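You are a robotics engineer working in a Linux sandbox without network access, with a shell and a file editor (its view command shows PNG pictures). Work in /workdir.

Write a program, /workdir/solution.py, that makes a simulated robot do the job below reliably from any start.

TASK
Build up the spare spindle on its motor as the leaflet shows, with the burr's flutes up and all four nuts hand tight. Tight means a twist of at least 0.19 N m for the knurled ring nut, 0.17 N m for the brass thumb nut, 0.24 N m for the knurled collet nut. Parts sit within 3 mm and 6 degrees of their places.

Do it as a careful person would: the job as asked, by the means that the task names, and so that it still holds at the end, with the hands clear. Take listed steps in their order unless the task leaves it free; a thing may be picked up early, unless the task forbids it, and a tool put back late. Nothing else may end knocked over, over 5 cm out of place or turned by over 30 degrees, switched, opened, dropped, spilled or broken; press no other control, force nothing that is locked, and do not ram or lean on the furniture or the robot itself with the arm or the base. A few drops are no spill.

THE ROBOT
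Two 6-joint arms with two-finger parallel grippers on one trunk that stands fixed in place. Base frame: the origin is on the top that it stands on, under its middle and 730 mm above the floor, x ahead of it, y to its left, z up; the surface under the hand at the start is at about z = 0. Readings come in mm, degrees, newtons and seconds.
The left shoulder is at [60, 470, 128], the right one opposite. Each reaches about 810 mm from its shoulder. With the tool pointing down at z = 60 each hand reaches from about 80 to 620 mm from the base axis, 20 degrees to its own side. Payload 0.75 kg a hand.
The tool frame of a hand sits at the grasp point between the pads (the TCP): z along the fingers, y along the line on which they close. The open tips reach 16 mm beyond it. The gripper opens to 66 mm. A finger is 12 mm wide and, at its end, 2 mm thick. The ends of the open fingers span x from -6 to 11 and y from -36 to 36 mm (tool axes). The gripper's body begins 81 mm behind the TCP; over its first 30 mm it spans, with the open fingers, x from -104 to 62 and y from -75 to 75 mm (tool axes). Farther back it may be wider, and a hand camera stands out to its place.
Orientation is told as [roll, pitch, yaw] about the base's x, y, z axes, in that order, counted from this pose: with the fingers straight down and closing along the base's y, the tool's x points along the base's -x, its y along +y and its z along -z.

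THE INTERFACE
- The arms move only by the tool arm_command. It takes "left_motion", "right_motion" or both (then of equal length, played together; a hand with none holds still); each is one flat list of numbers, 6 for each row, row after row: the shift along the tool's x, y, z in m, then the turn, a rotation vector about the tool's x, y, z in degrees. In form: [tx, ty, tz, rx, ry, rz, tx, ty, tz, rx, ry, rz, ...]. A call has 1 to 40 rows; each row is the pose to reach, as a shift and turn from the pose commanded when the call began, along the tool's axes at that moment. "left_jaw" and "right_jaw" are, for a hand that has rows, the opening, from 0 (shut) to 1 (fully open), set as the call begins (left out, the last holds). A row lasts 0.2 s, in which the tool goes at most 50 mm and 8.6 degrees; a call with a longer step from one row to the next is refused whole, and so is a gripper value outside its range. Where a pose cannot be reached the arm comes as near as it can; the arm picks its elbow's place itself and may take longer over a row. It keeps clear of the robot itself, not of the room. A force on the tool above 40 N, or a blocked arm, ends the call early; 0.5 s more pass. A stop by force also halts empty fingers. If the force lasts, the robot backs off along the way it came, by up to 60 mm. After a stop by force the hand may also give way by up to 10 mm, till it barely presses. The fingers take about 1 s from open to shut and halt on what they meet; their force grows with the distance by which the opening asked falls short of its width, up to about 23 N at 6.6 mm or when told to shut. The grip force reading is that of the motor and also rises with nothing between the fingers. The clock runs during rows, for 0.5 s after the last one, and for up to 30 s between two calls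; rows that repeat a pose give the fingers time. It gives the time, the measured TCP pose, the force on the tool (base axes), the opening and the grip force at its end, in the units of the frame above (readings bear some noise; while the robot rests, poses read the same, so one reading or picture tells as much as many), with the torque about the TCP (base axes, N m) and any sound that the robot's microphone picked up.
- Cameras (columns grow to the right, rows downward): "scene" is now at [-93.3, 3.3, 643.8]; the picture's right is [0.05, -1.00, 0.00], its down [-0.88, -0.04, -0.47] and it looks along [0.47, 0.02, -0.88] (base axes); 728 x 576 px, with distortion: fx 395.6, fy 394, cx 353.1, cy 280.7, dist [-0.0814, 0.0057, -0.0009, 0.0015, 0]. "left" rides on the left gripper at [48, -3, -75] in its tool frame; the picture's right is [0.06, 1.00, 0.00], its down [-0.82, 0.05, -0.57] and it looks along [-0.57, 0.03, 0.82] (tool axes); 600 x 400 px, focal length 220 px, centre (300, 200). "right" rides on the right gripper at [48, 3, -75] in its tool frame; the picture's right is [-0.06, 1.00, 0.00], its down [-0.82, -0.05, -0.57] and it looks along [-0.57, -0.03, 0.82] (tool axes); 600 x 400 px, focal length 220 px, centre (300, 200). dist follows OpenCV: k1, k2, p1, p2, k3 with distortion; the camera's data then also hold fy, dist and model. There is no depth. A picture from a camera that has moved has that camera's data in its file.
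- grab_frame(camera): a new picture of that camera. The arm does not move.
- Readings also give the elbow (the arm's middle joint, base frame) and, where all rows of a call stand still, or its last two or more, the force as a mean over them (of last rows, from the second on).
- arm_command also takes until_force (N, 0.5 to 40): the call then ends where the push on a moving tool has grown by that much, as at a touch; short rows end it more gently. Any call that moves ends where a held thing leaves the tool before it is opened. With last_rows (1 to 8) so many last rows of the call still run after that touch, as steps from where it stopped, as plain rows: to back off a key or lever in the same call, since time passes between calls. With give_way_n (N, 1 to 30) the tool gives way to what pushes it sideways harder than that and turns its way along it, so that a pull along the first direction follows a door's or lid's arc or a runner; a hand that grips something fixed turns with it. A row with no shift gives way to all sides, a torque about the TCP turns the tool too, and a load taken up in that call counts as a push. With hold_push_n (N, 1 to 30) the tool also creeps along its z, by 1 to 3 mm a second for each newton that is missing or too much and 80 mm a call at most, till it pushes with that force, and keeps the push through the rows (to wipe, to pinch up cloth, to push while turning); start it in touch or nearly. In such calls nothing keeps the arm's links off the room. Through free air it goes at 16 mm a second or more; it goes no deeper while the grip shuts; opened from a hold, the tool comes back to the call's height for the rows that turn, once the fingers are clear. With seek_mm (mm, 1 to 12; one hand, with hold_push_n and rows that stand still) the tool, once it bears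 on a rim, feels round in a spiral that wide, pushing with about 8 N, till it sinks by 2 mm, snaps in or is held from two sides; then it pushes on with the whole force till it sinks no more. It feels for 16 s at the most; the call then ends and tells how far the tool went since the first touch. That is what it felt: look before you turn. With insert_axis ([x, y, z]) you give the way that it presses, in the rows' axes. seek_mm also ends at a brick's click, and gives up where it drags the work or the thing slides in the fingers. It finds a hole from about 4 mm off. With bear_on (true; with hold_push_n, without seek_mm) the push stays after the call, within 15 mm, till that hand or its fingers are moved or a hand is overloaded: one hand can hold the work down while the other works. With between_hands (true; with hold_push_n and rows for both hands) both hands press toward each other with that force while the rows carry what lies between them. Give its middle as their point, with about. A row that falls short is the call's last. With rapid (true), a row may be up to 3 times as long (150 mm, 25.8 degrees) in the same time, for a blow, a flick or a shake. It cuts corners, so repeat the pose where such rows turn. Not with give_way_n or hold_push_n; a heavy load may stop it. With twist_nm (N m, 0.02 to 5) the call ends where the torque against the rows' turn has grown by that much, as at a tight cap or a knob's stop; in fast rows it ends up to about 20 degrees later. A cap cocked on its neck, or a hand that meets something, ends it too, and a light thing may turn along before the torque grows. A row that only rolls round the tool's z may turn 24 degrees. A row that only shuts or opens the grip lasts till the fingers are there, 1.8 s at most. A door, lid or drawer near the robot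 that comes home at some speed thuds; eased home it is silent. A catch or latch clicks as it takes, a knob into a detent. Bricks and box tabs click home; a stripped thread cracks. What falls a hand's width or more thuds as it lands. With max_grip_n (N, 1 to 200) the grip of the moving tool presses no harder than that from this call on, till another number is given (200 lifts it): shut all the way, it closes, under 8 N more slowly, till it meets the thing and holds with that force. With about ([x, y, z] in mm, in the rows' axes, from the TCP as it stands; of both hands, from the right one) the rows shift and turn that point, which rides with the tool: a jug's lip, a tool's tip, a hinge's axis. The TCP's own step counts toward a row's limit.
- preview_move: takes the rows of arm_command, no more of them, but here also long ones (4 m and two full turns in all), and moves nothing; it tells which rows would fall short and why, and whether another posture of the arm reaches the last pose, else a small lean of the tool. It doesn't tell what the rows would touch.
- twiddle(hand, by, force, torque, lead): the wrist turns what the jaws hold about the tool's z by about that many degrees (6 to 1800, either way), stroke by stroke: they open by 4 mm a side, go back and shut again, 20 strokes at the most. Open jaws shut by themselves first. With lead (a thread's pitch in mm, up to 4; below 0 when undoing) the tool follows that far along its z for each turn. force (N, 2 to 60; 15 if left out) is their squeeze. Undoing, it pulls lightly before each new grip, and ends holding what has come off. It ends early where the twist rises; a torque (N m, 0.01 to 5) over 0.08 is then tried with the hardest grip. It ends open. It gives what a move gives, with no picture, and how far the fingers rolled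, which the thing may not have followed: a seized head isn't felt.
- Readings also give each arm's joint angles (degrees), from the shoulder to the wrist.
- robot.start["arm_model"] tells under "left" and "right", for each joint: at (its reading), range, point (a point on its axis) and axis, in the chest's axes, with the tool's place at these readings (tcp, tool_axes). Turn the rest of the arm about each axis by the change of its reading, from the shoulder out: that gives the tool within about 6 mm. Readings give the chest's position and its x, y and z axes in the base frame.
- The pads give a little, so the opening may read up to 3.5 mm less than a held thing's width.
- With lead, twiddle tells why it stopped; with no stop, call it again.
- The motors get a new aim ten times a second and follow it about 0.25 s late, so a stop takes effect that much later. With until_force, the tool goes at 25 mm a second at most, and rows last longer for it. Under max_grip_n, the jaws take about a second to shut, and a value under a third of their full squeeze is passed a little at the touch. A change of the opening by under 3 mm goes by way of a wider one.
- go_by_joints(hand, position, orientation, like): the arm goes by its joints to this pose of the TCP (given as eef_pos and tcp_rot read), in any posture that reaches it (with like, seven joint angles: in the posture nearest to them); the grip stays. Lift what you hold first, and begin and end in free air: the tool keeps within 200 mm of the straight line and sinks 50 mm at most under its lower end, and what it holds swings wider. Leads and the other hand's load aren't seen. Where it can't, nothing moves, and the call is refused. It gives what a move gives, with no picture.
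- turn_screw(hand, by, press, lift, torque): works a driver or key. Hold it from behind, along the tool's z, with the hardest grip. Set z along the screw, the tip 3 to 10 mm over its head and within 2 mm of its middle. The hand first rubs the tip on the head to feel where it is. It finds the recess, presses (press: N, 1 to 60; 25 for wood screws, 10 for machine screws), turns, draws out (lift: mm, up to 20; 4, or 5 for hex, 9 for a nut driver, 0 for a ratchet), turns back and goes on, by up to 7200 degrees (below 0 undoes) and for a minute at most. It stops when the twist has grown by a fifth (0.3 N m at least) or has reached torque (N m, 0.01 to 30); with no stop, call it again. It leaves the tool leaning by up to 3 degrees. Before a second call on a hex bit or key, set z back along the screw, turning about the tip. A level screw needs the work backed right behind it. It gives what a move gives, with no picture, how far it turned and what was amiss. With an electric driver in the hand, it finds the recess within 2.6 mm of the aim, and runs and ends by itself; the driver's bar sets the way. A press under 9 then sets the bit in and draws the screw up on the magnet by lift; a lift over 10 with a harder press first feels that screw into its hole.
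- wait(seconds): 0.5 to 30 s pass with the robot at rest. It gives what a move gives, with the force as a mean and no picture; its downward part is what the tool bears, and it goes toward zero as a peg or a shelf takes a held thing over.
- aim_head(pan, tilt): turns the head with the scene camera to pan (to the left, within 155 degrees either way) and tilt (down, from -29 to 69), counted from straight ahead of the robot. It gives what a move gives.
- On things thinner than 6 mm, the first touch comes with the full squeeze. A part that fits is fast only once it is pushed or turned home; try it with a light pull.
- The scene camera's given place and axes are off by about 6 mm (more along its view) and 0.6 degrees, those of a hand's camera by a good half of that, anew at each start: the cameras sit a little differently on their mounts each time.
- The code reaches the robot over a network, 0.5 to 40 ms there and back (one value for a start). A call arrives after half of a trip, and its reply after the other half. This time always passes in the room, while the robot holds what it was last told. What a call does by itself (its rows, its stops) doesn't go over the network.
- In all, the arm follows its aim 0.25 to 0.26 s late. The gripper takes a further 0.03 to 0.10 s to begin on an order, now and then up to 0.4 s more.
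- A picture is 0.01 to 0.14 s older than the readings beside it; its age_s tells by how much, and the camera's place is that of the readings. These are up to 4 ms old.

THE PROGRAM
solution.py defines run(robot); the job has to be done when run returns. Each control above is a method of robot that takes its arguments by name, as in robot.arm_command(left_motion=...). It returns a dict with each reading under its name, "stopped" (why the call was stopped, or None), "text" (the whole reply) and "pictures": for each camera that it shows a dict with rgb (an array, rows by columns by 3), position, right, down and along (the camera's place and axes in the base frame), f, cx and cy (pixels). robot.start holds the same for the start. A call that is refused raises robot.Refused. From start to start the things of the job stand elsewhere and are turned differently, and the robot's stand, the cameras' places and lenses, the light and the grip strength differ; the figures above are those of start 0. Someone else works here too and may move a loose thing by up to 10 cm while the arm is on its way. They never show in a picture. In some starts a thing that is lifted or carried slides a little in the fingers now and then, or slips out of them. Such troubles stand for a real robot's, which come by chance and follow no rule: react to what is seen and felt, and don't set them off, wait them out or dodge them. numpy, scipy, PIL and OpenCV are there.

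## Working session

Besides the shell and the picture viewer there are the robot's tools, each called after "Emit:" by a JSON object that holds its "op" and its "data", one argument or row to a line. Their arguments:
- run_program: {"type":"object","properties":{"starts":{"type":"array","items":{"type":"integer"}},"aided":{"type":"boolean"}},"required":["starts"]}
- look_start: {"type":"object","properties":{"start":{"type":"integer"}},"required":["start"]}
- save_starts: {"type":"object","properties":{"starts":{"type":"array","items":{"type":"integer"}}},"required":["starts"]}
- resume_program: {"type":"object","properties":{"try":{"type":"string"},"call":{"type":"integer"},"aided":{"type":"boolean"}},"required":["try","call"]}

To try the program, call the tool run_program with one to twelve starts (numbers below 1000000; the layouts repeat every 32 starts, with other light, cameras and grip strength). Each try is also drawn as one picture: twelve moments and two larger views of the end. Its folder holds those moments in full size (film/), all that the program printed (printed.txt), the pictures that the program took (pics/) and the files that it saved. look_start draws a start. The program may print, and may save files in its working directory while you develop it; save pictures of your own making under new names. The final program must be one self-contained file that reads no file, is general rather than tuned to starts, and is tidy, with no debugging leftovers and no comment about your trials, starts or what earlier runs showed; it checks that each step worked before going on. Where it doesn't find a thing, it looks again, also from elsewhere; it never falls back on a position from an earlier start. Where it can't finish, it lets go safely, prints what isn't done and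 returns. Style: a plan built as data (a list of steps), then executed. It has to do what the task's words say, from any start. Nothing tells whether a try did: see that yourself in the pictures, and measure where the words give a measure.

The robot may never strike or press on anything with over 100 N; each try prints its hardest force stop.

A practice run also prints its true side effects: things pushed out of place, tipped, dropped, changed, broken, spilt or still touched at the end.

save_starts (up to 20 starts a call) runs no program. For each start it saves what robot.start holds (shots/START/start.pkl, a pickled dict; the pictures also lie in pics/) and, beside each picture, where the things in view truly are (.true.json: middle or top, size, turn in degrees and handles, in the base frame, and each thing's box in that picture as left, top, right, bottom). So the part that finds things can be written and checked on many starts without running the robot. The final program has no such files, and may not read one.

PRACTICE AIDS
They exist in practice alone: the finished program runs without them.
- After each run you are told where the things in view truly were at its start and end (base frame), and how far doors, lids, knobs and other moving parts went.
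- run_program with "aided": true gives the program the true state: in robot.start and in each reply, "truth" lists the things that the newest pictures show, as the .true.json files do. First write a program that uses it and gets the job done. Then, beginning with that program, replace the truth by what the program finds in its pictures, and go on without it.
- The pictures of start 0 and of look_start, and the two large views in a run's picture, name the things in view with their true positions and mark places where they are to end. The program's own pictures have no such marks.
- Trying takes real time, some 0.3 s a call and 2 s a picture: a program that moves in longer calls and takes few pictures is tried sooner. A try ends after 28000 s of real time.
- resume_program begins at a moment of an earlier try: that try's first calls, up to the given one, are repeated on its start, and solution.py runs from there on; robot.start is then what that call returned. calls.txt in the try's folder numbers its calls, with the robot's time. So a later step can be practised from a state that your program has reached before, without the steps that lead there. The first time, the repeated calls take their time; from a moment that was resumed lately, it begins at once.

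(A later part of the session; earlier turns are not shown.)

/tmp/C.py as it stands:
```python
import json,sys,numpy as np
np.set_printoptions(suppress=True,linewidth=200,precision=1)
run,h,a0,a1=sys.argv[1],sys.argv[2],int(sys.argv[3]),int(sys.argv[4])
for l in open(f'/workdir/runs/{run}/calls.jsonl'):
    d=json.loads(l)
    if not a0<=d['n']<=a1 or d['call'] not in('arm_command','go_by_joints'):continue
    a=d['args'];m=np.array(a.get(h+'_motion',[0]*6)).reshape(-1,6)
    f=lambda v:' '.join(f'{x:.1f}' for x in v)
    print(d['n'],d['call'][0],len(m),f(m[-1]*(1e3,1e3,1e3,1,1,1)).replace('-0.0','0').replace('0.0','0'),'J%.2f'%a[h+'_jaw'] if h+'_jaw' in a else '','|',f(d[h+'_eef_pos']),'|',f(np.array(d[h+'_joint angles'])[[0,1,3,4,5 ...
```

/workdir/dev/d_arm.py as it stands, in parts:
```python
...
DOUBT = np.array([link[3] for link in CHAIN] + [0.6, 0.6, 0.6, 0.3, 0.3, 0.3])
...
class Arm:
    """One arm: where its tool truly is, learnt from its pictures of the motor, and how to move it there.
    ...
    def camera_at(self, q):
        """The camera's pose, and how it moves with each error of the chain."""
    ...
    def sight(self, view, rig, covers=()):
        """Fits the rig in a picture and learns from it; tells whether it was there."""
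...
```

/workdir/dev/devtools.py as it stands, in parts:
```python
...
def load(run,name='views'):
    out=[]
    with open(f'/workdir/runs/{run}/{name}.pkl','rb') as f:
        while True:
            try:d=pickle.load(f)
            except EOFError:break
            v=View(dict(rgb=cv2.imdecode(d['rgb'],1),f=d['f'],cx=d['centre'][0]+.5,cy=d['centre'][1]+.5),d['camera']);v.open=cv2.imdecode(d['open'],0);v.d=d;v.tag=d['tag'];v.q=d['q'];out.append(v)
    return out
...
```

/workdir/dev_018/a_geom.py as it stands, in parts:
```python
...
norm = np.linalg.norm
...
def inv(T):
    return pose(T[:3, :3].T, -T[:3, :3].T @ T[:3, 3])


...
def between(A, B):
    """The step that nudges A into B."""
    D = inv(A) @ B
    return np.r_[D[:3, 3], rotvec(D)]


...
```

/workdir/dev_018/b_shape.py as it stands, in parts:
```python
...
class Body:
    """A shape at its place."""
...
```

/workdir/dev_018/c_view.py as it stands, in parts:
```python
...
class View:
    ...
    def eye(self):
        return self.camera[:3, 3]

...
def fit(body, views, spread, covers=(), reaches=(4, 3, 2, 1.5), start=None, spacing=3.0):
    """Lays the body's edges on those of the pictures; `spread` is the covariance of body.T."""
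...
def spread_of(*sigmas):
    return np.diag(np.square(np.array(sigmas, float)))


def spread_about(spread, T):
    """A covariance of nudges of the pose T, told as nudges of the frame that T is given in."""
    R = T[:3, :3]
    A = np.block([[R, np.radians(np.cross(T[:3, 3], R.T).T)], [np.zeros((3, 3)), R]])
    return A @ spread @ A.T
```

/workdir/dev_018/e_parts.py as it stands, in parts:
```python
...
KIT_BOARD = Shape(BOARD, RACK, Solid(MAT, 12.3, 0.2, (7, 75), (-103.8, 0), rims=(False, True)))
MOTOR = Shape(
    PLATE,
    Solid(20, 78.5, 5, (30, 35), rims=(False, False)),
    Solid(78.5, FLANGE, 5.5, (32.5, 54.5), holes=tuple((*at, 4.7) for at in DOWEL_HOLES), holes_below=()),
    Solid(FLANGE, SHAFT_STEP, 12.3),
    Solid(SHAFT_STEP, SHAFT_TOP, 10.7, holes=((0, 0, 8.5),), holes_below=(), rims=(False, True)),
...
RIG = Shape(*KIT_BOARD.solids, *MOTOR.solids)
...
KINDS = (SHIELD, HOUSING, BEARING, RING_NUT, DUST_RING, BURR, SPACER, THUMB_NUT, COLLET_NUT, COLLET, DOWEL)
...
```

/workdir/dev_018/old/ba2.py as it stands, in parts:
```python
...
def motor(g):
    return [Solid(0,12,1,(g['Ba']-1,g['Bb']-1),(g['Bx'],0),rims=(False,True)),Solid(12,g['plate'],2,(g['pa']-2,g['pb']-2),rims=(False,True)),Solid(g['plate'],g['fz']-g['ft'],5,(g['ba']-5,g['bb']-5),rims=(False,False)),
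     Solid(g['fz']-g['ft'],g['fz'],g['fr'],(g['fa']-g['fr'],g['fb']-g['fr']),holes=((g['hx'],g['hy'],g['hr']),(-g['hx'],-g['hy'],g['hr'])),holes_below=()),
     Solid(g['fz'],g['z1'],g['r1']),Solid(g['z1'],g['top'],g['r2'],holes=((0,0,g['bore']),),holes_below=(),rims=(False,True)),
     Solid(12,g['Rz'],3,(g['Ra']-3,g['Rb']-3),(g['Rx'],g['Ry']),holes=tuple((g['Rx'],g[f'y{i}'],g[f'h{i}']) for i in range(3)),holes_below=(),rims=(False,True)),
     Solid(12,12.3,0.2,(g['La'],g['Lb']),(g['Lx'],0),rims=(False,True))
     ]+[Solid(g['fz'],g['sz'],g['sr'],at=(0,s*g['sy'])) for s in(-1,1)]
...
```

```bash
cd /workdir
cat > dev/mreplay.py <<'E'
import os,sys;sys.path.insert(0,'/workdir/dev');os.chdir('/tmp')
from devtools import *
K={k.name:k for k in KINDS}
def arms_of(V):
    A={}
    for v in V:
        h=v.d['hand']
        if h in A: continue
        a=A[h]=Arm.__new__(Arm);a.hand=h;a.root=v.d['root'];a.lens=v.d['lens']
        a.errors,a.doubt=np.zeros(len(DOUBT)),np.diag(DOUBT**2);a.sights=[];a.drift=np.eye(4)
    return A
def covers_of(v): return [Body(K[n].shape,T) for n,T,f in v.d['covers']]
if __name__=='__main__':
  for run in sys.argv[1:]:
    V=load(run,'looks');A=arms_of(V);board,motor=Body(KIT_BOARD,np.eye(4)),Body(MOTOR,np.eye(4));print('--',run)
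    for v in V:
        a=A[v.d['hand']];covers=covers_of(v);camera,moves=a.camera_at(v.q);v.camera=camera
        near=norm(v.eye-motor.middle)<300 and len(a.sights)>4
        if near:
            floor=spread_about(spread_of(.2,.2,.2,.05,.05,.05),camera);spread=moves@a.doubt@moves.T+floor
            b=fit(board,[v],4*spread,covers+[motor],(3,2,1.5),spacing=4)
            C=np.linalg.inv(np.linalg.inv(4*spread)+b.sharpness)
            P=spread_of(3,3,0.01,0.01,0.01,2)
            m=fit(Body(MOTOR,b.T),[v],C+P,covers,(4,3,2,1.5),spacing=4)
            d=between(b.T,m.T);S=C+np.linalg.inv(0.3*m.sharpness+np.linalg.inv(100*(C+P)))
            G=P@np.linalg.inv(P+S);e=G@d;sd=np.sqrt(np.diag(P-G@P))
            print(v.d['n'],v.d['hand'][0],(v.d['load'] or '-')[-6:],f'b {b.share:.2f} {b.count} m {m.share:.2f} {m.count}',e[[0,1,5]].round(1),sd[[0,1,5]].round(1),v.d['truth'] and v.d['truth'][0][:2],v.d['truth'] and v.d['truth'][1])
        a.sight(v,Body(RIG,np.eye(4)),covers);v.__dict__.pop('grain',None)
E
export OPENBLAS_NUM_THREADS=1; (timeout 500 python dev/mreplay.py 019_start27 019_start3 > /tmp/a.txt &  timeout 500 python dev/mreplay.py 019_start18 019_start19 > /tmp/b.txt; wait); cat /tmp/a.txt /tmp/b.txt | sed 's/  */ /g' | cut -c1-100
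```

```text
-- 019_start27
42 l shield b 0.90 82 m 0.00 0 [0. 0. 0.] [3. 3. 2.] [0. 0.] -90.0
58 l shield b 0.91 120 m 0.90 52 [ 0. -0.1 -0. ] [0.8 1.2 2. ] [0. 0.] -90.0
67 l shield b 0.93 116 m 0.90 52 [-0.1 -0.3 0. ] [0.5 0.9 2. ] [0. 0.] -90.0
77 l shield b 0.91 113 m 0.88 52 [ 0. -0.1 -0. ] [0.5 0.9 2. ] [0. 0.] -90.0
107 l - b 0.91 244 m 0.66 238 [0.6 0.4 0.4] [0.3 0.5 0.2] [0. 0.] -90.0
111 l - b 0.88 194 m 0.59 37 [ 1.2 1.2 -0.2] [1.5 1.1 1.6] [0. 0.] -90.0
118 l ousing b 0.89 91 m 0.77 103 [-0.5 -0. -0.5] [0.4 0.7 0.5] [0. 0.] -90.0
139 l - b 0.96 246 m 0.70 210 [-0.1 0.1 -0.2] [0.3 0.4 0.3] [0. 0.] -90.0
142 r - b 0.91 233 m 0.87 149 [ 0.1 0.5 -0.1] [0.3 0.4 0.3] [0. 0.] -90.0
144 r - b 0.96 152 m 0.64 159 [ 1. -1.1 0.1] [0.6 0.3 0.5] [0. 0.] -90.0
146 r - b 0.96 166 m 0.76 218 [-0.6 0.6 -0.1] [0.5 0.5 0.4] [0. 0.] -90.0
153 r mb nut b 0.86 101 m 0.00 0 [0. 0. 0.] [3. 3. 2.] [0. 0.] -90.0
170 l - b 0.98 219 m 0.42 175 [0.3 0.3 0.4] [0.5 1. 0.5] [0. 0.] -90.0
172 l - b 1.00 220 m 0.48 188 [ 0.1 -0.1 -0.1] [0.4 0.7 0.5] [0. 0.] -90.0
180 l mb nut b 0.93 306 m 0.65 200 [-0.3 -0. -0.4] [0.3 0.4 0.3] [0. 0.] -90.0
287 l - b 0.93 307 m 0.67 197 [-0.2 0.3 0. ] [0.3 0.4 0.4] [0. 0.] -90.0
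290 r - b 0.92 211 m 0.80 124 [-0. -2. -0.2] [0.5 0.9 0.6] [0. 0.] -90.0
292 r - b 0.82 185 m 0.68 78 [ 0.2 -1.5 0.4] [0.7 0.5 0.7] [0. 0.] -90.0
294 r - b 0.95 237 m 0.80 126 [ 0.2 0.7 -0.4] [0.4 0.4 0.4] [0. 0.] -90.0
301 r mb nut b 0.97 222 m 0.64 223 [-0.3 0. -0. ] [0.3 0.4 0.4] [0. 0.] -90.0
467 r - b 1.00 232 m 0.62 195 [-0.4 0.2 -0.1] [0.3 0.4 0.5] [0. 0.] -90.0
470 l - b 0.90 312 m 0.65 184 [-0.1 0. -0.6] [0.3 0.4 0.5] [0. 0.] -90.0
607 l - b 0.91 310 m 0.65 191 [-0.3 -0.3 -0.5] [0.3 0.4 0.5] [ 0. -1.] -90.0
610 r - b 0.97 240 m 0.56 204 [-0.2 -0.3 -0.3] [0.3 0.4 0.5] [ 0. -1.] -90.0
678 r - b 0.97 240 m 0.58 205 [-0.1 -0.3 -0.1] [0.3 0.4 0.5] [ 0. -1.] -90.0
-- 019_start3
36 l - b 0.97 29 m 0.00 0 [0. 0. 0.] [3. 3. 2.] [0. 0.] -90.0
42 l shield b 0.98 56 m 0.00 0 [0. 0. 0.] [3. 3. 2.] [0. 0.] -90.0
85 l - b 0.98 177 m 0.75 385 [0.1 0.1 0. ] [0.3 0.6 0.2] [0. 0.] -90.0
89 l - b 0.95 65 m 0.95 22 [0.4 1.6 0.2] [1. 1.1 1.1] [0. 0.] -90.0
97 l ousing b 0.94 109 m 0.29 1 [-0.1 -0. -0. ] [2.1 3. 2. ] [0. 0.] -90.0
119 l - b 0.97 323 m 0.60 153 [ 0.3 -0.7 0.3] [0.3 0.6 0.3] [0. 0.] -90.0
122 r - b 0.82 203 m 0.80 44 [-0.2 0.5 0.3] [0.7 0.6 0.6] [0. 0.] -90.0
124 r - b 0.94 173 m 0.58 248 [ 1.3 -0.8 -0. ] [0.5 0.5 0.3] [0. 0.] -90.0
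126 r - b 0.94 199 m 0.55 157 [-0.3 -1.5 0.2] [0.3 0.5 0.3] [0. 0.] -90.0
134 r mb nut b 0.76 75 m 0.83 18 [ 0.5 -0.1 -0.2] [1.3 1.2 1.3] [0. 0.] -90.0
149 l - b 0.90 206 m 0.85 36 [ 0.5 2.4 -0.2] [1. 0.6 0.8] [0. 0.] -90.0
151 l - b 0.91 259 m 0.89 44 [-1.4 1.8 -0. ] [0.8 0.4 0.5] [0. 0.] -90.0
158 l mb nut b 0.97 277 m 0.66 217 [-0.7 1.6 0. ] [0.3 0.4 0.3] [0. 0.] -90.0
304 l - b 0.97 326 m 0.62 190 [-0.3 0.5 0. ] [0.3 0.4 0.5] [0. 0.] -90.0
309 r - b 0.99 180 m 0.70 56 [-1.2 0.1 0.2] [0.6 1.3 1. ] [0. 0.] -90.0
317 r mb nut b 0.95 256 m 0.66 201 [-0.2 -0. 0.3] [0.3 0.3 0.4] [0. 0.] -90.0
464 r - b 0.97 257 m 0.57 180 [ 0.1 -0.5 -0.6] [0.3 0.4 0.5] [ 1. -1.] -91.0
467 l - b 0.97 321 m 0.62 178 [-0.3 0.6 -0.6] [0.3 0.4 0.4] [ 1. -1.] -91.0
576 l - b 0.96 321 m 0.61 179 [ 0.3 -0.5 -1.2] [0.3 0.4 0.5] [ 1. -1.] -91.0
579 r - b 0.97 259 m 0.66 195 [-0. -1.5 -0.2] [0.3 0.4 0.4] [ 1. -1.] -91.0
635 r - b 0.97 261 m 0.65 184 [ 0.2 -0.3 -0.3] [0.3 0.4 0.5] [ 1. -1.] -91.0
-- 019_start18
30 l - b 0.97 31 m 0.74 223 [-0.3 0.1 0.2] [0.4 1.1 0.2] [0. 0.] -90.0
32 l - b 0.97 36 m 0.76 105 [-0.1 0.4 0.1] [0.5 1.1 0.4] [0. 0.] -90.0
35 r - b 0.98 48 m 0.00 0 [0. 0. 0.] [3. 3. 2.] [0. 0.] -90.0
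42 r shield b 0.98 58 m 0.00 0 [0. 0. 0.] [3. 3. 2.] [0. 0.] -90.0
80 r - b 0.98 155 m 0.84 344 [ 0.2 -0.2 -0. ] [0.3 0.5 0.2] [0. 0.] -90.0
93 l ousing b 1.00 87 m 0.69 110 [-1.1 -0.3 0.1] [0.5 0.7 0.6] [0. 0.] -90.0
113 l - b 0.98 237 m 0.65 244 [-0.7 0.1 -0.1] [0.3 0.4 0.3] [0. 0.] -90.0
115 l - b 0.95 227 m 0.82 71 [-1.3 0.2 0.1] [0.8 1.6 1.2] [0. 0.] -90.0
117 l - b 0.97 219 m 0.73 39 [-0.9 0.7 0.1] [0.8 1.1 1. ] [0. 0.] -90.0
123 l mb nut b 0.97 239 m 0.62 187 [-0.5 0.5 0.1] [0.3 0.4 0.4] [0. 0.] -90.0
297 l - b 0.97 329 m 0.52 199 [-0.1 0.8 0.1] [0.3 0.4 0.5] [0. 1.] -90.0
300 r - b 0.95 105 m 0.88 16 [ 0.6 -1.6 0. ] [1.6 1.1 1.3] [] []
302 r - b 0.87 209 m 0.68 191 [-0.4 0.5 -0.2] [0.5 0.5 0.5] [] []
304 r - b 0.96 228 m 0.00 0 [0. 0. 0.] [3. 3. 2.] [] []
312 r mb nut b 0.98 250 m 0.69 195 [-0.7 -0.8 0.1] [0.3 0.3 0.3] [0. 1.] -90.0
461 r - b 0.99 263 m 0.63 204 [-0.6 -0.8 -0. ] [0.3 0.4 0.4] [0. 1.] -90.0
464 l - b 0.98 321 m 0.69 179 [-0.4 0.8 -0.1] [0.3 0.4 0.5] [0. 1.] -90.0
601 l - b 0.98 324 m 0.67 189 [-0.2 0.8 -0.7] [0.3 0.4 0.5] [0. 1.] -90.0
604 r - b 0.97 263 m 0.67 191 [-0.6 -0.5 -0.1] [0.3 0.3 0.4] [0. 1.] -90.0
671 r - b 0.97 268 m 0.68 180 [-0.8 -0.6 -0.2] [0.3 0.4 0.4] [0. 1.] -90.0
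-- 019_start19
30 l - b 1.00 48 m 0.73 59 [-0.6 -0. 0. ] [0.3 1.4 0.3] [0. 0.] -90.0
32 l - b 1.00 43 m 0.00 0 [0. 0. 0.] [3. 3. 2.] [0. 0.] -90.0
34 l - b 1.00 54 m 0.00 0 [0. 0. 0.] [3. 3. 2.] [0. 0.] -90.0
41 l shield b 0.99 103 m 0.00 0 [0. 0. 0.] [3. 3. 2.] [0. 0.] -90.0
81 l - b 0.97 259 m 0.75 245 [ 0. 0.1 -0.2] [0.3 0.5 0.2] [0. 0.] -90.0
98 l ousing b 0.97 110 m 0.63 7 [-0.4 -1.1 -0. ] [0.9 1.5 2. ] [0. 0.] -90.0
119 l - b 0.98 323 m 0.62 146 [-0. -0.6 -0.7] [0.3 0.5 0.3] [0. 0.] -90.0
134 r mb nut b 0.93 102 m 0.00 0 [0. 0. 0.] [3. 3. 2.] [0. 0.] -90.0
148 r - b 0.98 84 m 0.00 0 [0. 0. 0.] [3. 3. 2.] [0. 0.] -90.0
150 r - b 0.83 166 m 0.52 68 [-0. 0.1 -0.2] [1.2 0.6 0.9] [0. 0.] -90.0
153 l - b 0.99 79 m 0.12 1 [ 0. 0. -0.] [2.8 1.8 1.9] [0. 0.] -90.0
159 l mb nut b 0.99 287 m 0.67 190 [-0.6 0.3 0. ] [0.3 0.4 0.4] [0. 0.] -90.0
293 l - b 0.98 318 m 0.69 198 [-0.4 -0.1 0.4] [0.3 0.4 0.4] [0. 0.] -90.0
312 r mb nut b 0.96 239 m 0.67 172 [-0.8 -0.5 -0.1] [0.3 0.4 0.3] [0. 0.] -90.0
479 r - b 0.99 271 m 0.66 198 [-0.6 -0.2 -0. ] [0.3 0.4 0.4] [0. 0.] -90.0
482 l - b 0.98 316 m 0.66 197 [-0.6 -0. 0. ] [0.3 0.4 0.4] [0. 0.] -90.0
614 l - b 0.98 323 m 0.63 178 [ 0. -0.2 -0. ] [0.3 0.4 0.5] [0. 0.] -90.0
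617 r - b 0.98 266 m 0.62 176 [-0.2 -0.4 -0.2] [0.3 0.4 0.5] [0. 0.] -90.0
681 r - b 0.99 267 m 0.61 179 [-0.2 -0.4 -0.1] [0.3 0.4 0.4] [ 0. -1.] -90.0
```

```bash
cd /workdir; cat dev/g_find.py
```

```text
from f_plan import *

# ---------------------------------------------------------------- finding things


def head_view(robot, gaze):
    robot.aim_head(pan=gaze[0], tilt=gaze[1])
    picture = robot.grab_frame(camera="scene")["pictures"]["scene"]
    return View(picture, camera_of(picture))


def find_motor(view):
    """The motor's pose in the base frame, from a head picture placed in that frame; None if it isn't seen."""
    r, g, b = np.moveaxis(view.soft, 2, 0)
    blue = cv2.morphologyEx(((b > 1.35 * r + 4) & (b > 1.12 * g)).astype(np.uint8), cv2.MORPH_CLOSE, np.ones((9, 9)))
    _, _, stats, middles = cv2.connectedComponentsWithStats(blue)
    best = None
    for k in 1 + np.argsort(-stats[1:, cv2.CC_STAT_AREA])[:3]:
        body = Body(RIG, shift(*view.on_level(middles[k], 20)[:2]) @ shift(25))
        for size, swing_ in ((60, 12), (12, 3), (4, 1)):
            steps = np.array([(x, y, 0, 0, 0, a) for x in np.linspace(-size, size, 21)
                              for y in np.linspace(-size, size, 21) for a in np.linspace(-swing_, swing_, 9)])
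            body.T = nudged(body.T, steps[edge_scores(body, [view], steps, spacing=6)[0].argmax()])
        found = fit(body, [view], spread_of(8, 8, 8, 0.7, 0.7, 2), reaches=(5, 4, 3, 2, 1.5))
        if best is None or found.share * found.count > best.share * best.count:
            best = found
    return best.T if best and best.share > 0.3 else None


def find_leaflet(view):
    """The pose of the leaflet's foot, behind the board, from the rim of its white sheet; None if it isn't seen."""
    points, out = SHEET.solids[0].outline(0, 0, 25)
    white, at = view.soft.min(2), np.array([190.0, 0.0, 0.0])
    for half, step, width in (((60, 420, 6), (6, 6, 2), 6), ((6, 6, 2), (1, 1, 0.25), 3)):
        tries = at + np.array(list(itertools.product(*(np.arange(-h, h + 0.1, s) for h, s in zip(half, step)))))
        poses = np.array([pose(rz(a), (x, y, 0)) @ SHEET_LEAN for x, y, a in tries])
        inner, outer = (view.read(white, view.project(np.einsum("mij,nj->mni", poses[:, :3, :3], points + side * out)
                                                      + poses[:, None, :3, 3])) for side in (-width, width))
        scores = np.clip((inner - outer) / 25, -0.5, 1).mean(1)
        at = tries[scores.argmax()]
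    return pose(rz(at[2]), (*at[:2], 0)) @ shift(-2.5) if scores.max() > 0.45 else None


def downhill(xy, radius):
    """The way down if there is a step in the ground within the radius, else None."""
    ways = level(np.arange(0, 360, 15))[:, :2]
    heights = ground(xy + ways * radius)
    return heading((heights.mean() - heights) @ ways) if np.ptp(heights) else None


def tipped(azimuth, tilt):
    return turn(level(azimuth + 90) * tilt)


def stances(kind, xy):
    """The ways a part may rest here, each as (rotation, whether it rests flat)."""
    slope = downhill(xy, kind.shape.radius + 5)
    ends = (0,) if kind.either_way or kind in (SHIELD, BURR) else (0, 180)
    spins = [rz(a) for a in ((0,) if kind.round else range(0, 180, 12))]
    found = [(ry(end) @ spin, True) for end in ends for spin in spins]
    if kind is not SHIELD:
        found += [(tipped(a, kind.lying) @ rz(a + roll), True) for a in range(0, 180 if kind.either_way else 360, 15)
                  for roll in ((0,) if kind.round else (-15, 0, 15))]
    if slope is not None:
        tilts = {SHIELD: (8,), HOUSING: (15,)}.get(kind, (15, 30, 48, 68))
        ways = (0,) if not kind.round else (0, -30, 30, 180, 150, 210) if kind.width < 20 else (0, -30, 30)
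        found += [(tipped(slope + way, tilt) @ ry(end) @ spin, False)
                  for tilt in tilts for end in ends for spin in spins for way in ways]
    return found


def resting_spread(part, shift_=3.0, turn_=6.0):
    """How far a part may be from where it is thought to rest; one that rests flat keeps its height and tilt."""
    tilt = 1.5 if 0.03 < abs(part.T[2, 2]) < 0.5 else 0.4
    spread = spread_of(shift_, shift_, 0.3, tilt, tilt, turn_) if part.flat else spread_of(*[shift_] * 3, *[turn_] * 3)
    return spread_about(spread, inv(part.T) @ pose(p=part.middle)) + spread_of(0, 0, 0, 0, 0, turn_)


def evidence(part, views, covers, steps=np.zeros((1, 6))):
    """How much the pictures speak for a part, at each of some nudges."""
    scores, count = edge_scores(part, views, steps, covers, 3.0)
    return scores - 0.2 * count


def refined(part, views, covers, shift_=3.0, turn_=6.0):
    """The part laid on the edges of the pictures, and scored by those that it meets and misses."""
    spread, start = resting_spread(part, shift_, turn_), part.T
    for size in (1.0, 0.1):
        steps = scatter(spread * size, 500)
        start = nudged(start, steps[edge_scores(Body(part.shape, start), views, steps, covers, 3.0)[0].argmax()])
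    found = fit(part, views, 2 * spread, covers, (3, 2, 1.5, 1.5), start)
    part.T, part.share = found.T, found.share
    part.score = found.count * (found.share - 0.35 + 0.04 * part.flat)
    DBG.append((part.kind.name[-6:],round(angle(part.T[:3,2],UP)),part.flat,round(found.share,2),found.count,round(part.score)))  # dev
    return part


DBG=[]  # dev
def locate(kind, views, xy, radius, covers, tries=4):
    """The likeliest pose of a part of this kind near xy; the views come with the best one first."""
    span = np.arange(-radius, radius + 0.1, max(1.5, radius / 8))
    grid = np.array([(x, y, z) for x in span for y in span for z in (0, -4, 4)])
    rough = []
    for R, flat in stances(kind, xy):
        part = Part(kind, rested(kind.shape, R, xy))
        ways = grid[::3] if flat else grid
        if flat:
            ways = np.c_[ways[:, :2], ground(xy + ways[:, :2]) - carry(part.T, kind.shape.skin(4)[0])[:, 2].min()]
        scores = evidence(part, views[:3], (), np.c_[ways @ R, np.zeros_like(ways)])
        rough.append((scores.max(), shift(*ways[scores.argmax()]) @ part.T, flat))
    rough.sort(key=lambda entry: -entry[0])
    chosen = [(shift(*BURR_HOLE, MAT), False)] if kind is BURR and norm(np.subtract(xy, BURR_HOLE)) < radius + 15 else []
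    for _, T, flat in rough:
        if all(angle(T[:3, 2], other[:3, 2]) > 25 or not kind.round and angle(T[:3, 0], other[:3, 0]) > 15 for other, _ in chosen):
            if len(chosen) < tries or flat and abs(T[2, 2]) > 0.99 and len(chosen) < tries + 2:
                chosen.append((T, flat))
    near = carry(chosen[0][0], np.array(list(itertools.product(*np.linspace(kind.shape.low - 8, kind.shape.high + 8, 4).T))))
    covers = [body for body in covers if not all(view.shows(near, [body]).sum() == view.shows(near).sum() for view in views)]
    return max((refined(Part(kind, T, flat), views, covers) for T, flat in chosen), key=lambda part: part.score)


CELL = 3.0
FIELD = np.stack(np.meshgrid(np.arange(-321, 340, CELL), np.arange(-522, 520, CELL), indexing="ij"), -1)
PLACES = np.dstack([FIELD, ground(FIELD.reshape(-1, 2)).reshape(FIELD.shape[:2])])

# In this order the parts are looked for: the colour that gives them away, and the size of the patch that it makes.
CLUES = (("red", 20, (BEARING,)), ("blue", 18, (RING_NUT,)), ("orange", 17, (DUST_RING,)), ("purple", 5, (BURR,)),
         ("brass", 15, (SPACER, THUMB_NUT)), ("black", 38, (SHIELD,)), ("odd", 30, (HOUSING,)),
         ("odd", 8, (COLLET_NUT, COLLET, DOWEL)), ("upright", 0, (DOWEL,)))
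SURE = 0.62               # a share of its edges that leaves little doubt about a part


@functools.lru_cache(24)
def tints(view):
    """Masks of the colours that the parts have; the green mat serves to judge them."""
    mat = PLACES[::4, ::4][PLACES[::4, ::4, 2] == MAT]
    mat = mat[view.shows(mat + UP, [Body(RIG, np.eye(4))])]
    green = np.median(view.read(view.soft, view.project(mat)), 0) if len(mat) > 40 else (130, 150, 135)
    r, g, b = np.moveaxis(np.log(view.soft / np.float32(green) + 0.03), 2, 0)
    red, blue, light = r - g, b - g, (r + g + b) / 3
    grey = (red > 0.045) & (red < 0.19) & (blue > 0.01) & (blue < 0.17) & (view.soft.max(2) < 245)
    edgy = cv2.morphologyEx((norm(view.grain, axis=2) > 0.3).astype(np.uint8), cv2.MORPH_CLOSE, np.ones((5, 5))) > 0
    return {"blue": (red < -0.12) & (blue > 0.3), "orange": (red > 0.42) & (blue < -0.2) & (blue > -1.15 * red),
            "brass": (blue < -0.38) & (blue < -1.3 * red), "red": (red > 0.38) & (np.abs(blue) < 0.14),
            "purple": (red > 0.25) & (blue > 0.2), "black": grey & (light < -0.3), "odd": grey | edgy}


def bare(view, bodies):
    """A mask of where the picture should show nothing but the table, the mat and unknown things."""
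    free = view.open & view.outline(np.r_[PLACES[::13, ::15], PLACES[::13, ::15] + 30 * UP].reshape(-1, 3))
    for body, solid in ((body, solid) for body in bodies for solid in body.shape.solids):
        if solid is not BOARD:
            free &= 1 - view.outline(carry(body.T, solid.hull), 4)
    rims = view.project(np.concatenate([BOARD.outline(BOARD.r, z, 1.0)[0] for z in (0, MAT / 2, MAT)]))
    u, v = rims[(rims > 0).all(1) & (rims < view.size - 1).all(1)].round().astype(int).T
    lines = np.zeros_like(free)
    lines[v, u] = 1
    return free & (1 - cv2.dilate(lines, np.ones((7, 7))))


def spots(views, bodies, colour, radius, count):
    """The places where most views agree on an unknown patch of this colour and size, the clearest first."""
    tally, seen = np.zeros((2, 2, *FIELD.shape[:2]))
    for view in views:
        free, near = bare(view, bodies), np.minimum(view.f / norm(PLACES - view.eye, axis=2), 1.0)
        for k, height in enumerate((5, 20)):
            uv = view.project(PLACES + height * UP)
            seen[k] += near * view.read(free, uv)
            tally[k] += near * view.read(free & tints(view)[colour], uv)
    disc = cv2.getStructuringElement(cv2.MORPH_ELLIPSE, (2 * round(radius / CELL) + 1,) * 2).astype(float)
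    votes = cv2.filter2D((tally / (seen + 0.2)).max(0), -1, disc / disc.sum(), borderType=cv2.BORDER_CONSTANT)
    found = []
    while len(found) < count and votes.max() > (0.25 if colour == "odd" else 0.04):
        found.append(FIELD.reshape(-1, 2)[votes.argmax()])
        votes[norm(FIELD - found[-1], axis=2) < radius + 16] = 0
    return found


def nearest_views(views, xy, covers, count=4):
    """The views that show a place best."""
    points = np.r_[xy, ground(np.array([xy]))] + np.array([(9, 0, 8), (-9, 0, 8), (0, 9, 8), (0, -9, 8), (0, 0, 20)])
    merits = [view.shows(points, covers).mean() * view.f / norm(view.eye - points[-1]) for view in views]
    return [views[k] for k in np.argsort(merits)[::-1][:count] if merits[k] > 0.3 * max(merits)]


def comb(kind, views, bodies, count):
    """The places where the edges of the pictures best suit a slim part that stands upright."""
    offsets = np.array(list(itertools.product(np.arange(-24, 24, 1.5), repeat=2)))
    obstacles, found = Obstacles(bodies), []
    for xy in FIELD[8::16, 8::16].reshape(-1, 2):
        feet = np.c_[xy + offsets, ground(xy + offsets)]
        feet = feet[obstacles.distance(feet + 8 * UP) > kind.width / 2]
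        if len(feet) and (near := nearest_views(views, xy, bodies[:1], 5)):
            part = Part(kind, shift(*xy, MAT))
            scores = evidence(part, near, (), np.c_[feet - part.T[:3, 3], 0 * feet])
            found.append((scores.max(), feet[scores.argmax(), :2]))
    return [xy for score, xy in sorted(found, key=lambda entry: -entry[0])[:count] if score > 0]


def suspects(views, bodies, colour, radius, count):
    """Places that are worth trying for parts of this colour."""
    if colour == "upright":
        return comb(DOWEL, views, bodies, count + 3)
    return [np.array(BURR_HOLE, float)] * (colour == "purple") + spots(views, bodies, colour, radius, count + 1 + 2 * (colour == "odd"))


def search(views, covers, known):
    """The parts of the kit that these pictures show, besides the known ones; and places that need a closer look."""
    parts, unclear = list(known), []
    for colour, radius, kinds in CLUES:
        lacking = {kind: kind.count - sum(part.kind is kind for part in parts) for kind in kinds}
        count, options = sum(lacking.values()), []
        for xy in suspects(views, covers + parts, colour, radius, count) if count else ():
            sure = [part for part in options if part.share > SURE]
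            if len(sure) >= count and len(kinds) == 1:
                break
            if not any(norm(part.middle[:2] - xy) < part.shape.radius + 6 for part in sure):
                if near := nearest_views(views, xy, covers):
                    options += [locate(kind, near, xy, 7 + radius / 2, covers + parts) for kind in kinds if lacking[kind]]
        for part in sorted(options, key=lambda part: -part.score):
            if lacking[part.kind] and not any(part.meets(other) for other in parts):
                if part.share > 0.42 and part.score > 18:
                    lacking[part.kind] -= 1
                    parts.append(part)
                elif part.score > 0:
                    unclear.append(part)
    return parts[len(known):], sorted(unclear, key=lambda part: -part.score)
```

```bash
cd /workdir; /tmp/L 019 10 | grep "grip \|TROUBLE" | cut -c1-170; python /tmp/C.py 019_start10 right 513 520; /tmp/L 019 19 "== nut" | head -30 | cut -c1-150; cat /tmp/t8.py
```

```text
 grip end shield left 7.7 lean 30 [10.5 -0. 29.42] to [0 0] 1 [-58. 5. 125. -31. 58. 122.] [-58. 10. 102. -12. 40. 15.]
 grip nose housing left 2.4 lean 20 [23.89 -0. 70.34] to [0 0] 1 [ 5. -20. 145. -27. 61. 106.] [-56. 15. 81. -15. 68. 35.]
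 TROUBLE the nose housing is not where it was (163.7, 94)
 grip nose housing left 1.6 lean 20 [23.89 0. 70.34] to [0 0] 1 [ 15. -14. 140. -28. 58. 101.] [-58. 14. 84. -10. 65. 17.]
 grip brass thumb nut right 5.4 lean 10 [ 2.74 -0. 20.05] to [-183. 60.] 1 [ 55. 22. 100. -0. 50. -7.] [85. 42. 68. -0. 62. -7.]
 grip brass thumb nut left 0.2 lean 0 [ 0. 0. 20.2] to [ 0 49] 1 [-81. 16. 111. -4. 55. -8.] [-58. 19. 69. -4. 94. 1.]
 grip brass thumb nut right 0.3 lean 0 [ 0. 0. 20.2] to [ 0 -49] 1 [ 27. 3. 130. -1. 49. -4.] [ 63. 34. 45. -1. 103. 1.]
513 a 8 0 0 0 0 0 32.0  | 294.3 -23.5 200.7 | 63.0 33.7 45.6 -1.8 102.6 -103.1 | -2 -4 -5 -0.09 20.5
514 g 1 0 0 0 0 0 0  | 294.3 -23.5 200.7 | 63.0 33.7 45.7 -1.8 102.5 -103.3 | 2 2 4 0.0 20.5
516 a 1 0 0 0 0 0 0 J0.44 | 294.2 -23.7 200.8 | 63.0 33.7 45.6 -1.8 102.6 -103.3 | -3 -6 -2 0.0 29.2
517 a 5 0 0 0 0 0 103.2  | 294.2 -23.6 200.9 | 63.0 33.7 45.5 -1.8 102.7 -0.2 | -4 -7 -3 -0.05 29.2
== nut 8
 inspect brass thumb nut [-107.64 -211.54 17.8 ] 15 False 0.18 -11 TRUE [ -79. -288. 20.] tilt 0 yaw -129.0
TROUBLE the brass thumb nut is not where it was
 inspect brass thumb nut [ 109.36 -324.58 19.26] 0 True 0.76 26 TRUE [ 109. -325. 20.] tilt 0 yaw 179.0
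 inspect brass thumb nut [ 109.13 -324.72 20.48] 5 False 0.7 49 TRUE [ 109. -325. 20.] tilt 0 yaw 179.0
 grip brass thumb nut right 6.3 lean 0 [ 0. 0. 20.2] to [-183. -132.] 1 [ 26. 13. 113. 4. 51. -54.] [ 82. 15. 114. 0. 53. 2.]
 close 0.83 [ 0.01 0.02 0.32 1.35 -1.11 0.02] 0.84 TRUE [ 109. -325. 20.] tilt 0 yaw 179.0
 at [ 0.06 0.78 -0.08 -0.37 0.09 -0.01] [0.8, 0.1, 3.0]
 shut 20.7 [-0.3 1.13 0.85 -0.26 0.19 0.09]
 fits ([0.0, -0.0, 0.6, -0.2, -0.3, -0.0], 0.61) ([-0.2, -0.1, 1.3, -0.3, 0.2, -0.0], 0.68) 0.96
 held foot [-181.46 -131.18 17.9 ] mid [-181.53 -131.23 25.25] 0.7 TRUE [-182. -132. 27.] tilt 6 yaw -177.0
 down 2.3 [ 0.83 -0.26] 8.5 [-0.1, 1.1, 2.6] 0.5
 down 1.8 [0.93 0.39] 6.7 [0.8, 0.9, 1.0] 0.4
 down 2.4 [0.92 0.94] 4.3 [-0.2, 1.5, 2.7] 0.4
 down 2.5 [ 0.61 -0.24] 1.8 [0.3, 2.0, 1.9] 0.4
 down 2.5 [ 0.7 -0.07] -0.7 [-0.5, 0.4, 2.2] 0.4
 down 0.1 [ 0.7 -0.07] -0.8 [1.2, -0.2, 10.8] 0.4
 inspect brass thumb nut [-182.16 -131.99 7.22] 0 True 0.62 27 TRUE [-183. -133. 8.] tilt 0 yaw -177.0
 inspect brass thumb nut [-182.53 -133.12 7.44] 0 True 0.61 48 TRUE [-183. -133. 8.] tilt 0 yaw -177.0
 inspect brass thumb nut [-182.5 -133.01 7.3 ] 0 True 0.53 52 TRUE [-183. -133. 8.] tilt 0 yaw -177.0
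 grip brass thumb nut left 0.1 lean 0 [ 0. 0. 20.2] to [ 0 49] 1 [-85. 54. 43. 1. 85. 5.] [-59. 20. 67. 1. 95. 0.]
 close 0.98 [ 0.06 -0.1 -0.03 0.03 -0.01 0.02] 0.86 TRUE [-183. -133. 8.] tilt 0 yaw -177.0
 at [-0. 0.5 0.59 -0.1 0.02 -0.01] [0.5, 5.5, 1.3]
 shut 21.2 [ 0.39 0.39 1.8 -0.1 0.12 -0.01]
 fits ([0.2, -0.0, 0.3, -0.0, 1.0, 0.0], 0.82) ([0.2, -0.0, 0.3, -0.0, 1.0, 0.0], 0.82) 0.85
 held foot [ 0.48 49.59 213.05] mid [ 0.5 49.57 220.4 ] 0.2 TRUE [ 1. 50. 220.] tilt 1 yaw -147.0
 down 3.4 [-0.59 -1.06] 195.3 [5.0, -7.7, 2.8] 0.3
 down 3.5 [-0.8 -0.01] 191.8 [5.1, -8.4, 2.2] 0.5
 down 2.8 [0.18 0.75] 188.9 [3.2, -4.6, 2.7] 0.6
 down 2.6 [0.34 0.24] 186.4 [2.9, -6.2, 8.1] 0.3
import sys;sys.path.insert(0,'/workdir/dev')
from why import *
st,p,arms,B=setup(28,'thumb');a=arms[0]
a.q=np.array([-85.0,23.8,98.6,75.3,73.1,-116.8]);T0=a.tool
T=pose(T0[:3,:3],(0,0,0));T=shift(0,0,104)@pinch(heading(-T[:3,0]*(1,1,0)+T[:3,2]*(1,1,0)),70,38,6)
print(T0[:3,3],T[:3,3],a.joints(T).round(),heading(T0[:3,2]))
T=shift(0,0,104)@pinch(0,70,38,6);print(a.joints(T).round())
O=Obstacles(B);print(hand_room(a,T,(66,),O))
for length,slant,lean in[(50,0,0),(35,0,0),(50,20,0),(50,-20,0),(35,45,0),(35,-45,0),(35,70,0),(35,-70,0),(35,0,15),(35,0,30),(50,0,15),(50,0,30)]:
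    move=np.r_[ry(-slant)@(0,0,-length),0,-lean,0];P=[nudged(T,move*s) for s in(.08,.3,.6,1)]
    print(length,slant,lean,(P[-1]-T)[:3,3].round(),[np.round(hand_room(a,x,(66,),O),1).tolist() for x in P],round(joint_room(a.rough_joints(P[-1]))),who(min(B,key=lambda b:min(hand_room(a,P[-1],(66,),Obstacles([b]))))))
print((way_out(a,T,66,B)-T)[:3,3])
```

```bash
cd /workdir; export OPENBLAS_NUM_THREADS=1; cat dev/why.py dev/plantest.py; timeout 100 python /tmp/t8.py; /tmp/L 018 28 "== nose" | grep -v "down\|fits" | head -24 | cut -c1-170
```

```text
import sys
from plantest import *
import collections
def setup(s,name,near=None):
    stand,arms,P,LF=fake(s)
    for st in PLAN:
        k=st.kind;C=[p for p in P if p.kind is k and not p.fitted]
        p=max(C,key=lambda p:p.middle[1]*np.sign(st.place.at[1]+.5))
        if name in k.name and (near is None or norm(p.middle[:2]-near)<15):
            return st,p,arms,[Body(RIG,np.eye(4))]+fixtures(stand)+LF+[o for o in P if o is not p]
        p.T=st.place.pose(0,st.thread and st.thread.home);p.fitted=True
def who(b): return b.kind.name if hasattr(b,'kind') else {id(RIG):'rig',id(SHEET):'sheet',id(SHEET_FOOT):'sfoot'}.get(id(b.shape),'fix')
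if __name__=='__main__':
    s=int(sys.argv[1]);st,p,arms,B=setup(s,sys.argv[2],np.array(eval(sys.argv[3])) if len(sys.argv)>3 else None)
    print(p.middle,p.tilt,[b.T[:3,3].round() for b in B[4:6]],arms[0].root[:3,3])
    L=pinches(p,arms,EASY_LEANS|ALL_LEANS);print(len(L),'pinches')
    k=p.kind;gaps=(k.width,opening_for(k));O=[Obstacles([b]) for b in B]
    for cost,arm,T,spin,lean,h in L[:int(os.environ.get('N',25))]:
        take=T@pinch(spin,lean,h,3)
        r=np.array([hand_room(arm,take,gaps,o) for o in O]);r2=np.array([min(hand_room(arm,take@shift(z=-BACK_OFF),(JAW,),o)) for o in O])
        print(round(cost,1),arm.hand,'az',round(heading(-take[:3,0])),'lean',lean,arm.rough_joints(take).round(),'tips',r[:,0].min().round(1),who(B[r[:,0].argmin()]),'rest',r[:,1].min().round(1),who(B[r[:,1].argmin()]),'back',r2.min().round(1),who(B[r2.argmin()]))
import os,sys;sys.path.insert(0,'/workdir/dev');os.chdir('/tmp')
from devtools import *
from truth import things
def fake(s):
    L,m=things(s);stand=shift(-m[0],-m[1]);arms=[]
    for h in HANDS:
        a=Arm.__new__(Arm);a.hand=h;a.root=stand@pose(p=SHOULDERS[h]);a.errors=np.zeros(len(DOUBT));a.drift=np.eye(4);a.gap=66;a.lens=LENSES[h];a.load=None;a.refuses=lambda T,a=a:norm((a.root-T)[:2,3])<150;a.q=RESTS[h];arms.append(a)
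    f=f'/workdir/dev/layouts/{s}.pkl';K={k.name:k for k in KINDS}
    if not os.path.exists(f):
        st=pickle.load(open(f'/workdir/shots/{s}/start.pkl','rb'));p=st['pictures']['scene'];v=View(p,camera_of(p));v.camera=inv(find_motor(v))@v.camera
        foot=find_leaflet(v);P=[]
        for t in L:
            k=K.get(t['name']);xy=t['p'][:2]
            if not k:continue
            if t['tilt']<3 or t['tilt']>177:R=rz(t['yaw']+90)@ry(t['tilt'])
            elif t['tilt']<80:R=tipped(downhill(xy,k.shape.radius+5) or 0,t['tilt'])@rz(t['yaw']+90)
            else:R=locate(k,[v],xy,3,[]).T[:3,:3];R=tipped(heading(R[:,2]),k.lying)@rz(heading(R[:,2]))
            T=rested(k.shape,R,xy) if k is not BURR else shift(*BURR_HOLE,MAT)
            if 3<t['tilt']<80:T[2,3]+=t['p'][2]-carry(T,k.shape.middle)[2]
            P.append((k.name,T))
        os.makedirs('/workdir/dev/layouts',exist_ok=True);pickle.dump((foot,P),open(f,'wb'))
    foot,P=pickle.load(open(f,'rb'))
    return stand,arms,[Part(K[n],T) for n,T in P],[Body(SHEET,foot@SHEET_LEAN),Body(SHEET_FOOT,foot)]
if __name__=='__main__':
  for s in map(int,sys.argv[1:]):
    stand,arms,P,LF=fake(s);t0=time.time();out=[]
    for st in PLAN:
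        k=st.kind;C=[p for p in P if p.kind is k and not p.fitted]
        if not C:print('  missing',k.name);P.append(Part(k,st.place.pose()));P[-1].fitted=True;continue
        p=max(C,key=lambda p:p.middle[1]*np.sign(st.place.at[1]+.5));line=f'  {k.name:20}{p.middle[:2].round()} {round(p.tilt)}';n=0;worst=0
        for n in range(5):
            B=[Body(RIG,np.eye(4))]+fixtures(stand)+LF+[o for o in P if o is not p]
            g=plan_grip(p,st.place,st.leans,arms,B)
            if not g:line+=' NONE';worst=99;break
            z=g.hold[:3,2];worst=max(worst,g.cost)
            line+=f" | {g.arm.hand[0]} c{g.cost:.1f} lean {np.degrees(np.arctan2(-z[0],-z[2])):.0f} world {angle(g.take[:3,2],-UP):.0f}"+('' if g.place is st.place else f" to {np.round(g.place.at)} {angle(g.place.stance[:,2],UP):.0f}")
            a=g.arm;a.load=None;a.gap=66;a.q=RESTS[a.hand];q1=a.joints(g.take@shift(z=-BACK_OFF))
            try:
                t1=time.time();route(a,q1,B+[p]);a.q=a.joints(shift(z=LIFT)@g.take);a.gap=k.width;a.load=Part(k,g.hold)
                route(a,a.joints(g.place.pose(g.spin,g.place.top+18)@inv(g.hold)),B)
                if time.time()-t1>4:line+=f' SLOWROUTE {time.time()-t1:.0f}';worst=max(worst,8)
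            except Trouble as e:line+=' NOROUTE'+str(a.load is not None);worst=99
            a.load=None;a.gap=66
            p.T=g.place.pose(g.spin)
            if g.place is st.place:break
        if n or worst>7.5:print(s,line,flush=True)
        p.T=st.place.pose(0,st.thread and st.thread.home);p.fitted=True
    print('layout',s,stand[0,3],round(time.time()-t0),flush=True)
[ -6.46   5.53 145.48] [ -8.88   0.58 147.37] [ -85.   24.   99.   77.   73. -119.] -2.1044659065117455
[ -86.   26.   95.   75.   76. -119.]
(np.float64(4.225908269773505), np.float64(8.259749116696966))
50 0 0 [-47.   0.  17.] [[4.0, 9.6], [4.6, 2.8], [9.7, -10.2], [10.0, -26.7]] 33 fix
35 0 0 [-33.   0.  12.] [[4.0, 9.2], [4.1, 6.8], [6.0, -2.4], [10.0, -14.4]] 35 fix
50 20 0 [-50.   0.   0.] [[4.0, 9.7], [4.7, 2.0], [10.0, -11.8], [10.0, -29.2]] 33 fix
50 -20 0 [-38.   0.  32.] [[4.0, 8.4], [4.2, 5.3], [6.8, -5.4], [10.0, -19.2]] 34 fix
35 45 0 [-32.   0. -15.] [[4.0, 9.2], [4.0, 7.1], [5.8, -1.8], [7.7, -13.4]] 35 fix
35 -45 0 [-15.   0.  32.] [[4.1, 7.3], [3.7, 5.6], [-0.1, 7.7], [-3.5, 2.2]] 37 nose housing
35 70 0 [-22.   0. -27.] [[4.1, 8.9], [4.0, 9.7], [4.5, 3.4], [2.0, -5.0]] 36 fix
35 -70 0 [ 0.  0. 35.] [[4.2, 6.3], [1.2, 1.1], [-4.1, 1.8], [-4.5, 6.6]] 39 nose housing
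35 0 15 [-33.   0.  12.] [[4.0, 9.3], [4.0, 2.3], [6.0, -10.1], [10.0, -24.3]] 33 fix
35 0 30 [-33.   0.  12.] [[4.0, 9.4], [4.0, -1.0], [6.1, -13.3], [10.0, -22.4]] 23 fix
50 0 15 [-47.   0.  17.] [[4.0, 9.8], [4.5, -1.6], [9.7, -17.7], [10.0, -35.8]] 31 fix
50 0 30 [-47.   0.  17.] [[4.0, 9.9], [4.5, -4.9], [9.8, -20.8], [10.0, -34.0]] 22 fix
[-11.97   0.   -32.89]
== nose housing (564.6, 385)
 inspect nose housing [-206.28 168.1 29.15] 89 True 0.75 117 TRUE [-206. 170. 29.] tilt 90 yaw 104.0
 inspect nose housing [-205.38 169.15 29.67] 90 True 0.66 204 TRUE [-206. 170. 29.] tilt 90 yaw 104.0
 grip nose housing left 11.2 lean 70 [37.71 0. 23.2 ] to [0 0] 1 [-103. -5. 140. 34. 47. 36.] [ -85. 24. 99. 76. 73. -118.]
 close 0.93 [ 0.68 -0.71 -0.44 -0.02 -0.14 -1.06] 0.95 TRUE [-206. 170. 29.] tilt 90 yaw 104.0
 at [-0.88 0.65 -0.7 -0.23 -0.25 -0.03] [-1.2, -0.7, 0.6]
 shut 57.7 [-0.48 1.01 -0.79 -0.27 -0.21 -0.22]
 held foot [ -1.05 1.03 226.97] mid [ -0.41 0.66 264.96] 1.1 TRUE [ -1. 1. 265.] tilt 2 yaw -89.0
 sits 0.96 0.96 [ 0.74 -0.47 105.02] 0.2
 TRUE [ 0. 0. 142.] tilt 0 yaw -90.0 (685.8, 433)
== brass thumb nut (685.8, 433)
 TROUBLE no free way for the left arm (685.8, 433)
 TROUBLE no free way for the left arm (685.8, 433)
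 TROUBLE no free way for the left arm (685.8, 433)
 TROUBLE no free way for the left arm (685.8, 433)
 TROUBLE no free way for the left arm (685.8, 433)
 TROUBLE no free way for the left arm (685.8, 433)
 TROUBLE no free way for the left arm (685.8, 433)
 TROUBLE no free way for the left arm (685.8, 433)
 TROUBLE no free way for the left arm (685.8, 433)
 TROUBLE no free way for the left arm (685.8, 433)
END cpu 361 (685.8, 433)
```

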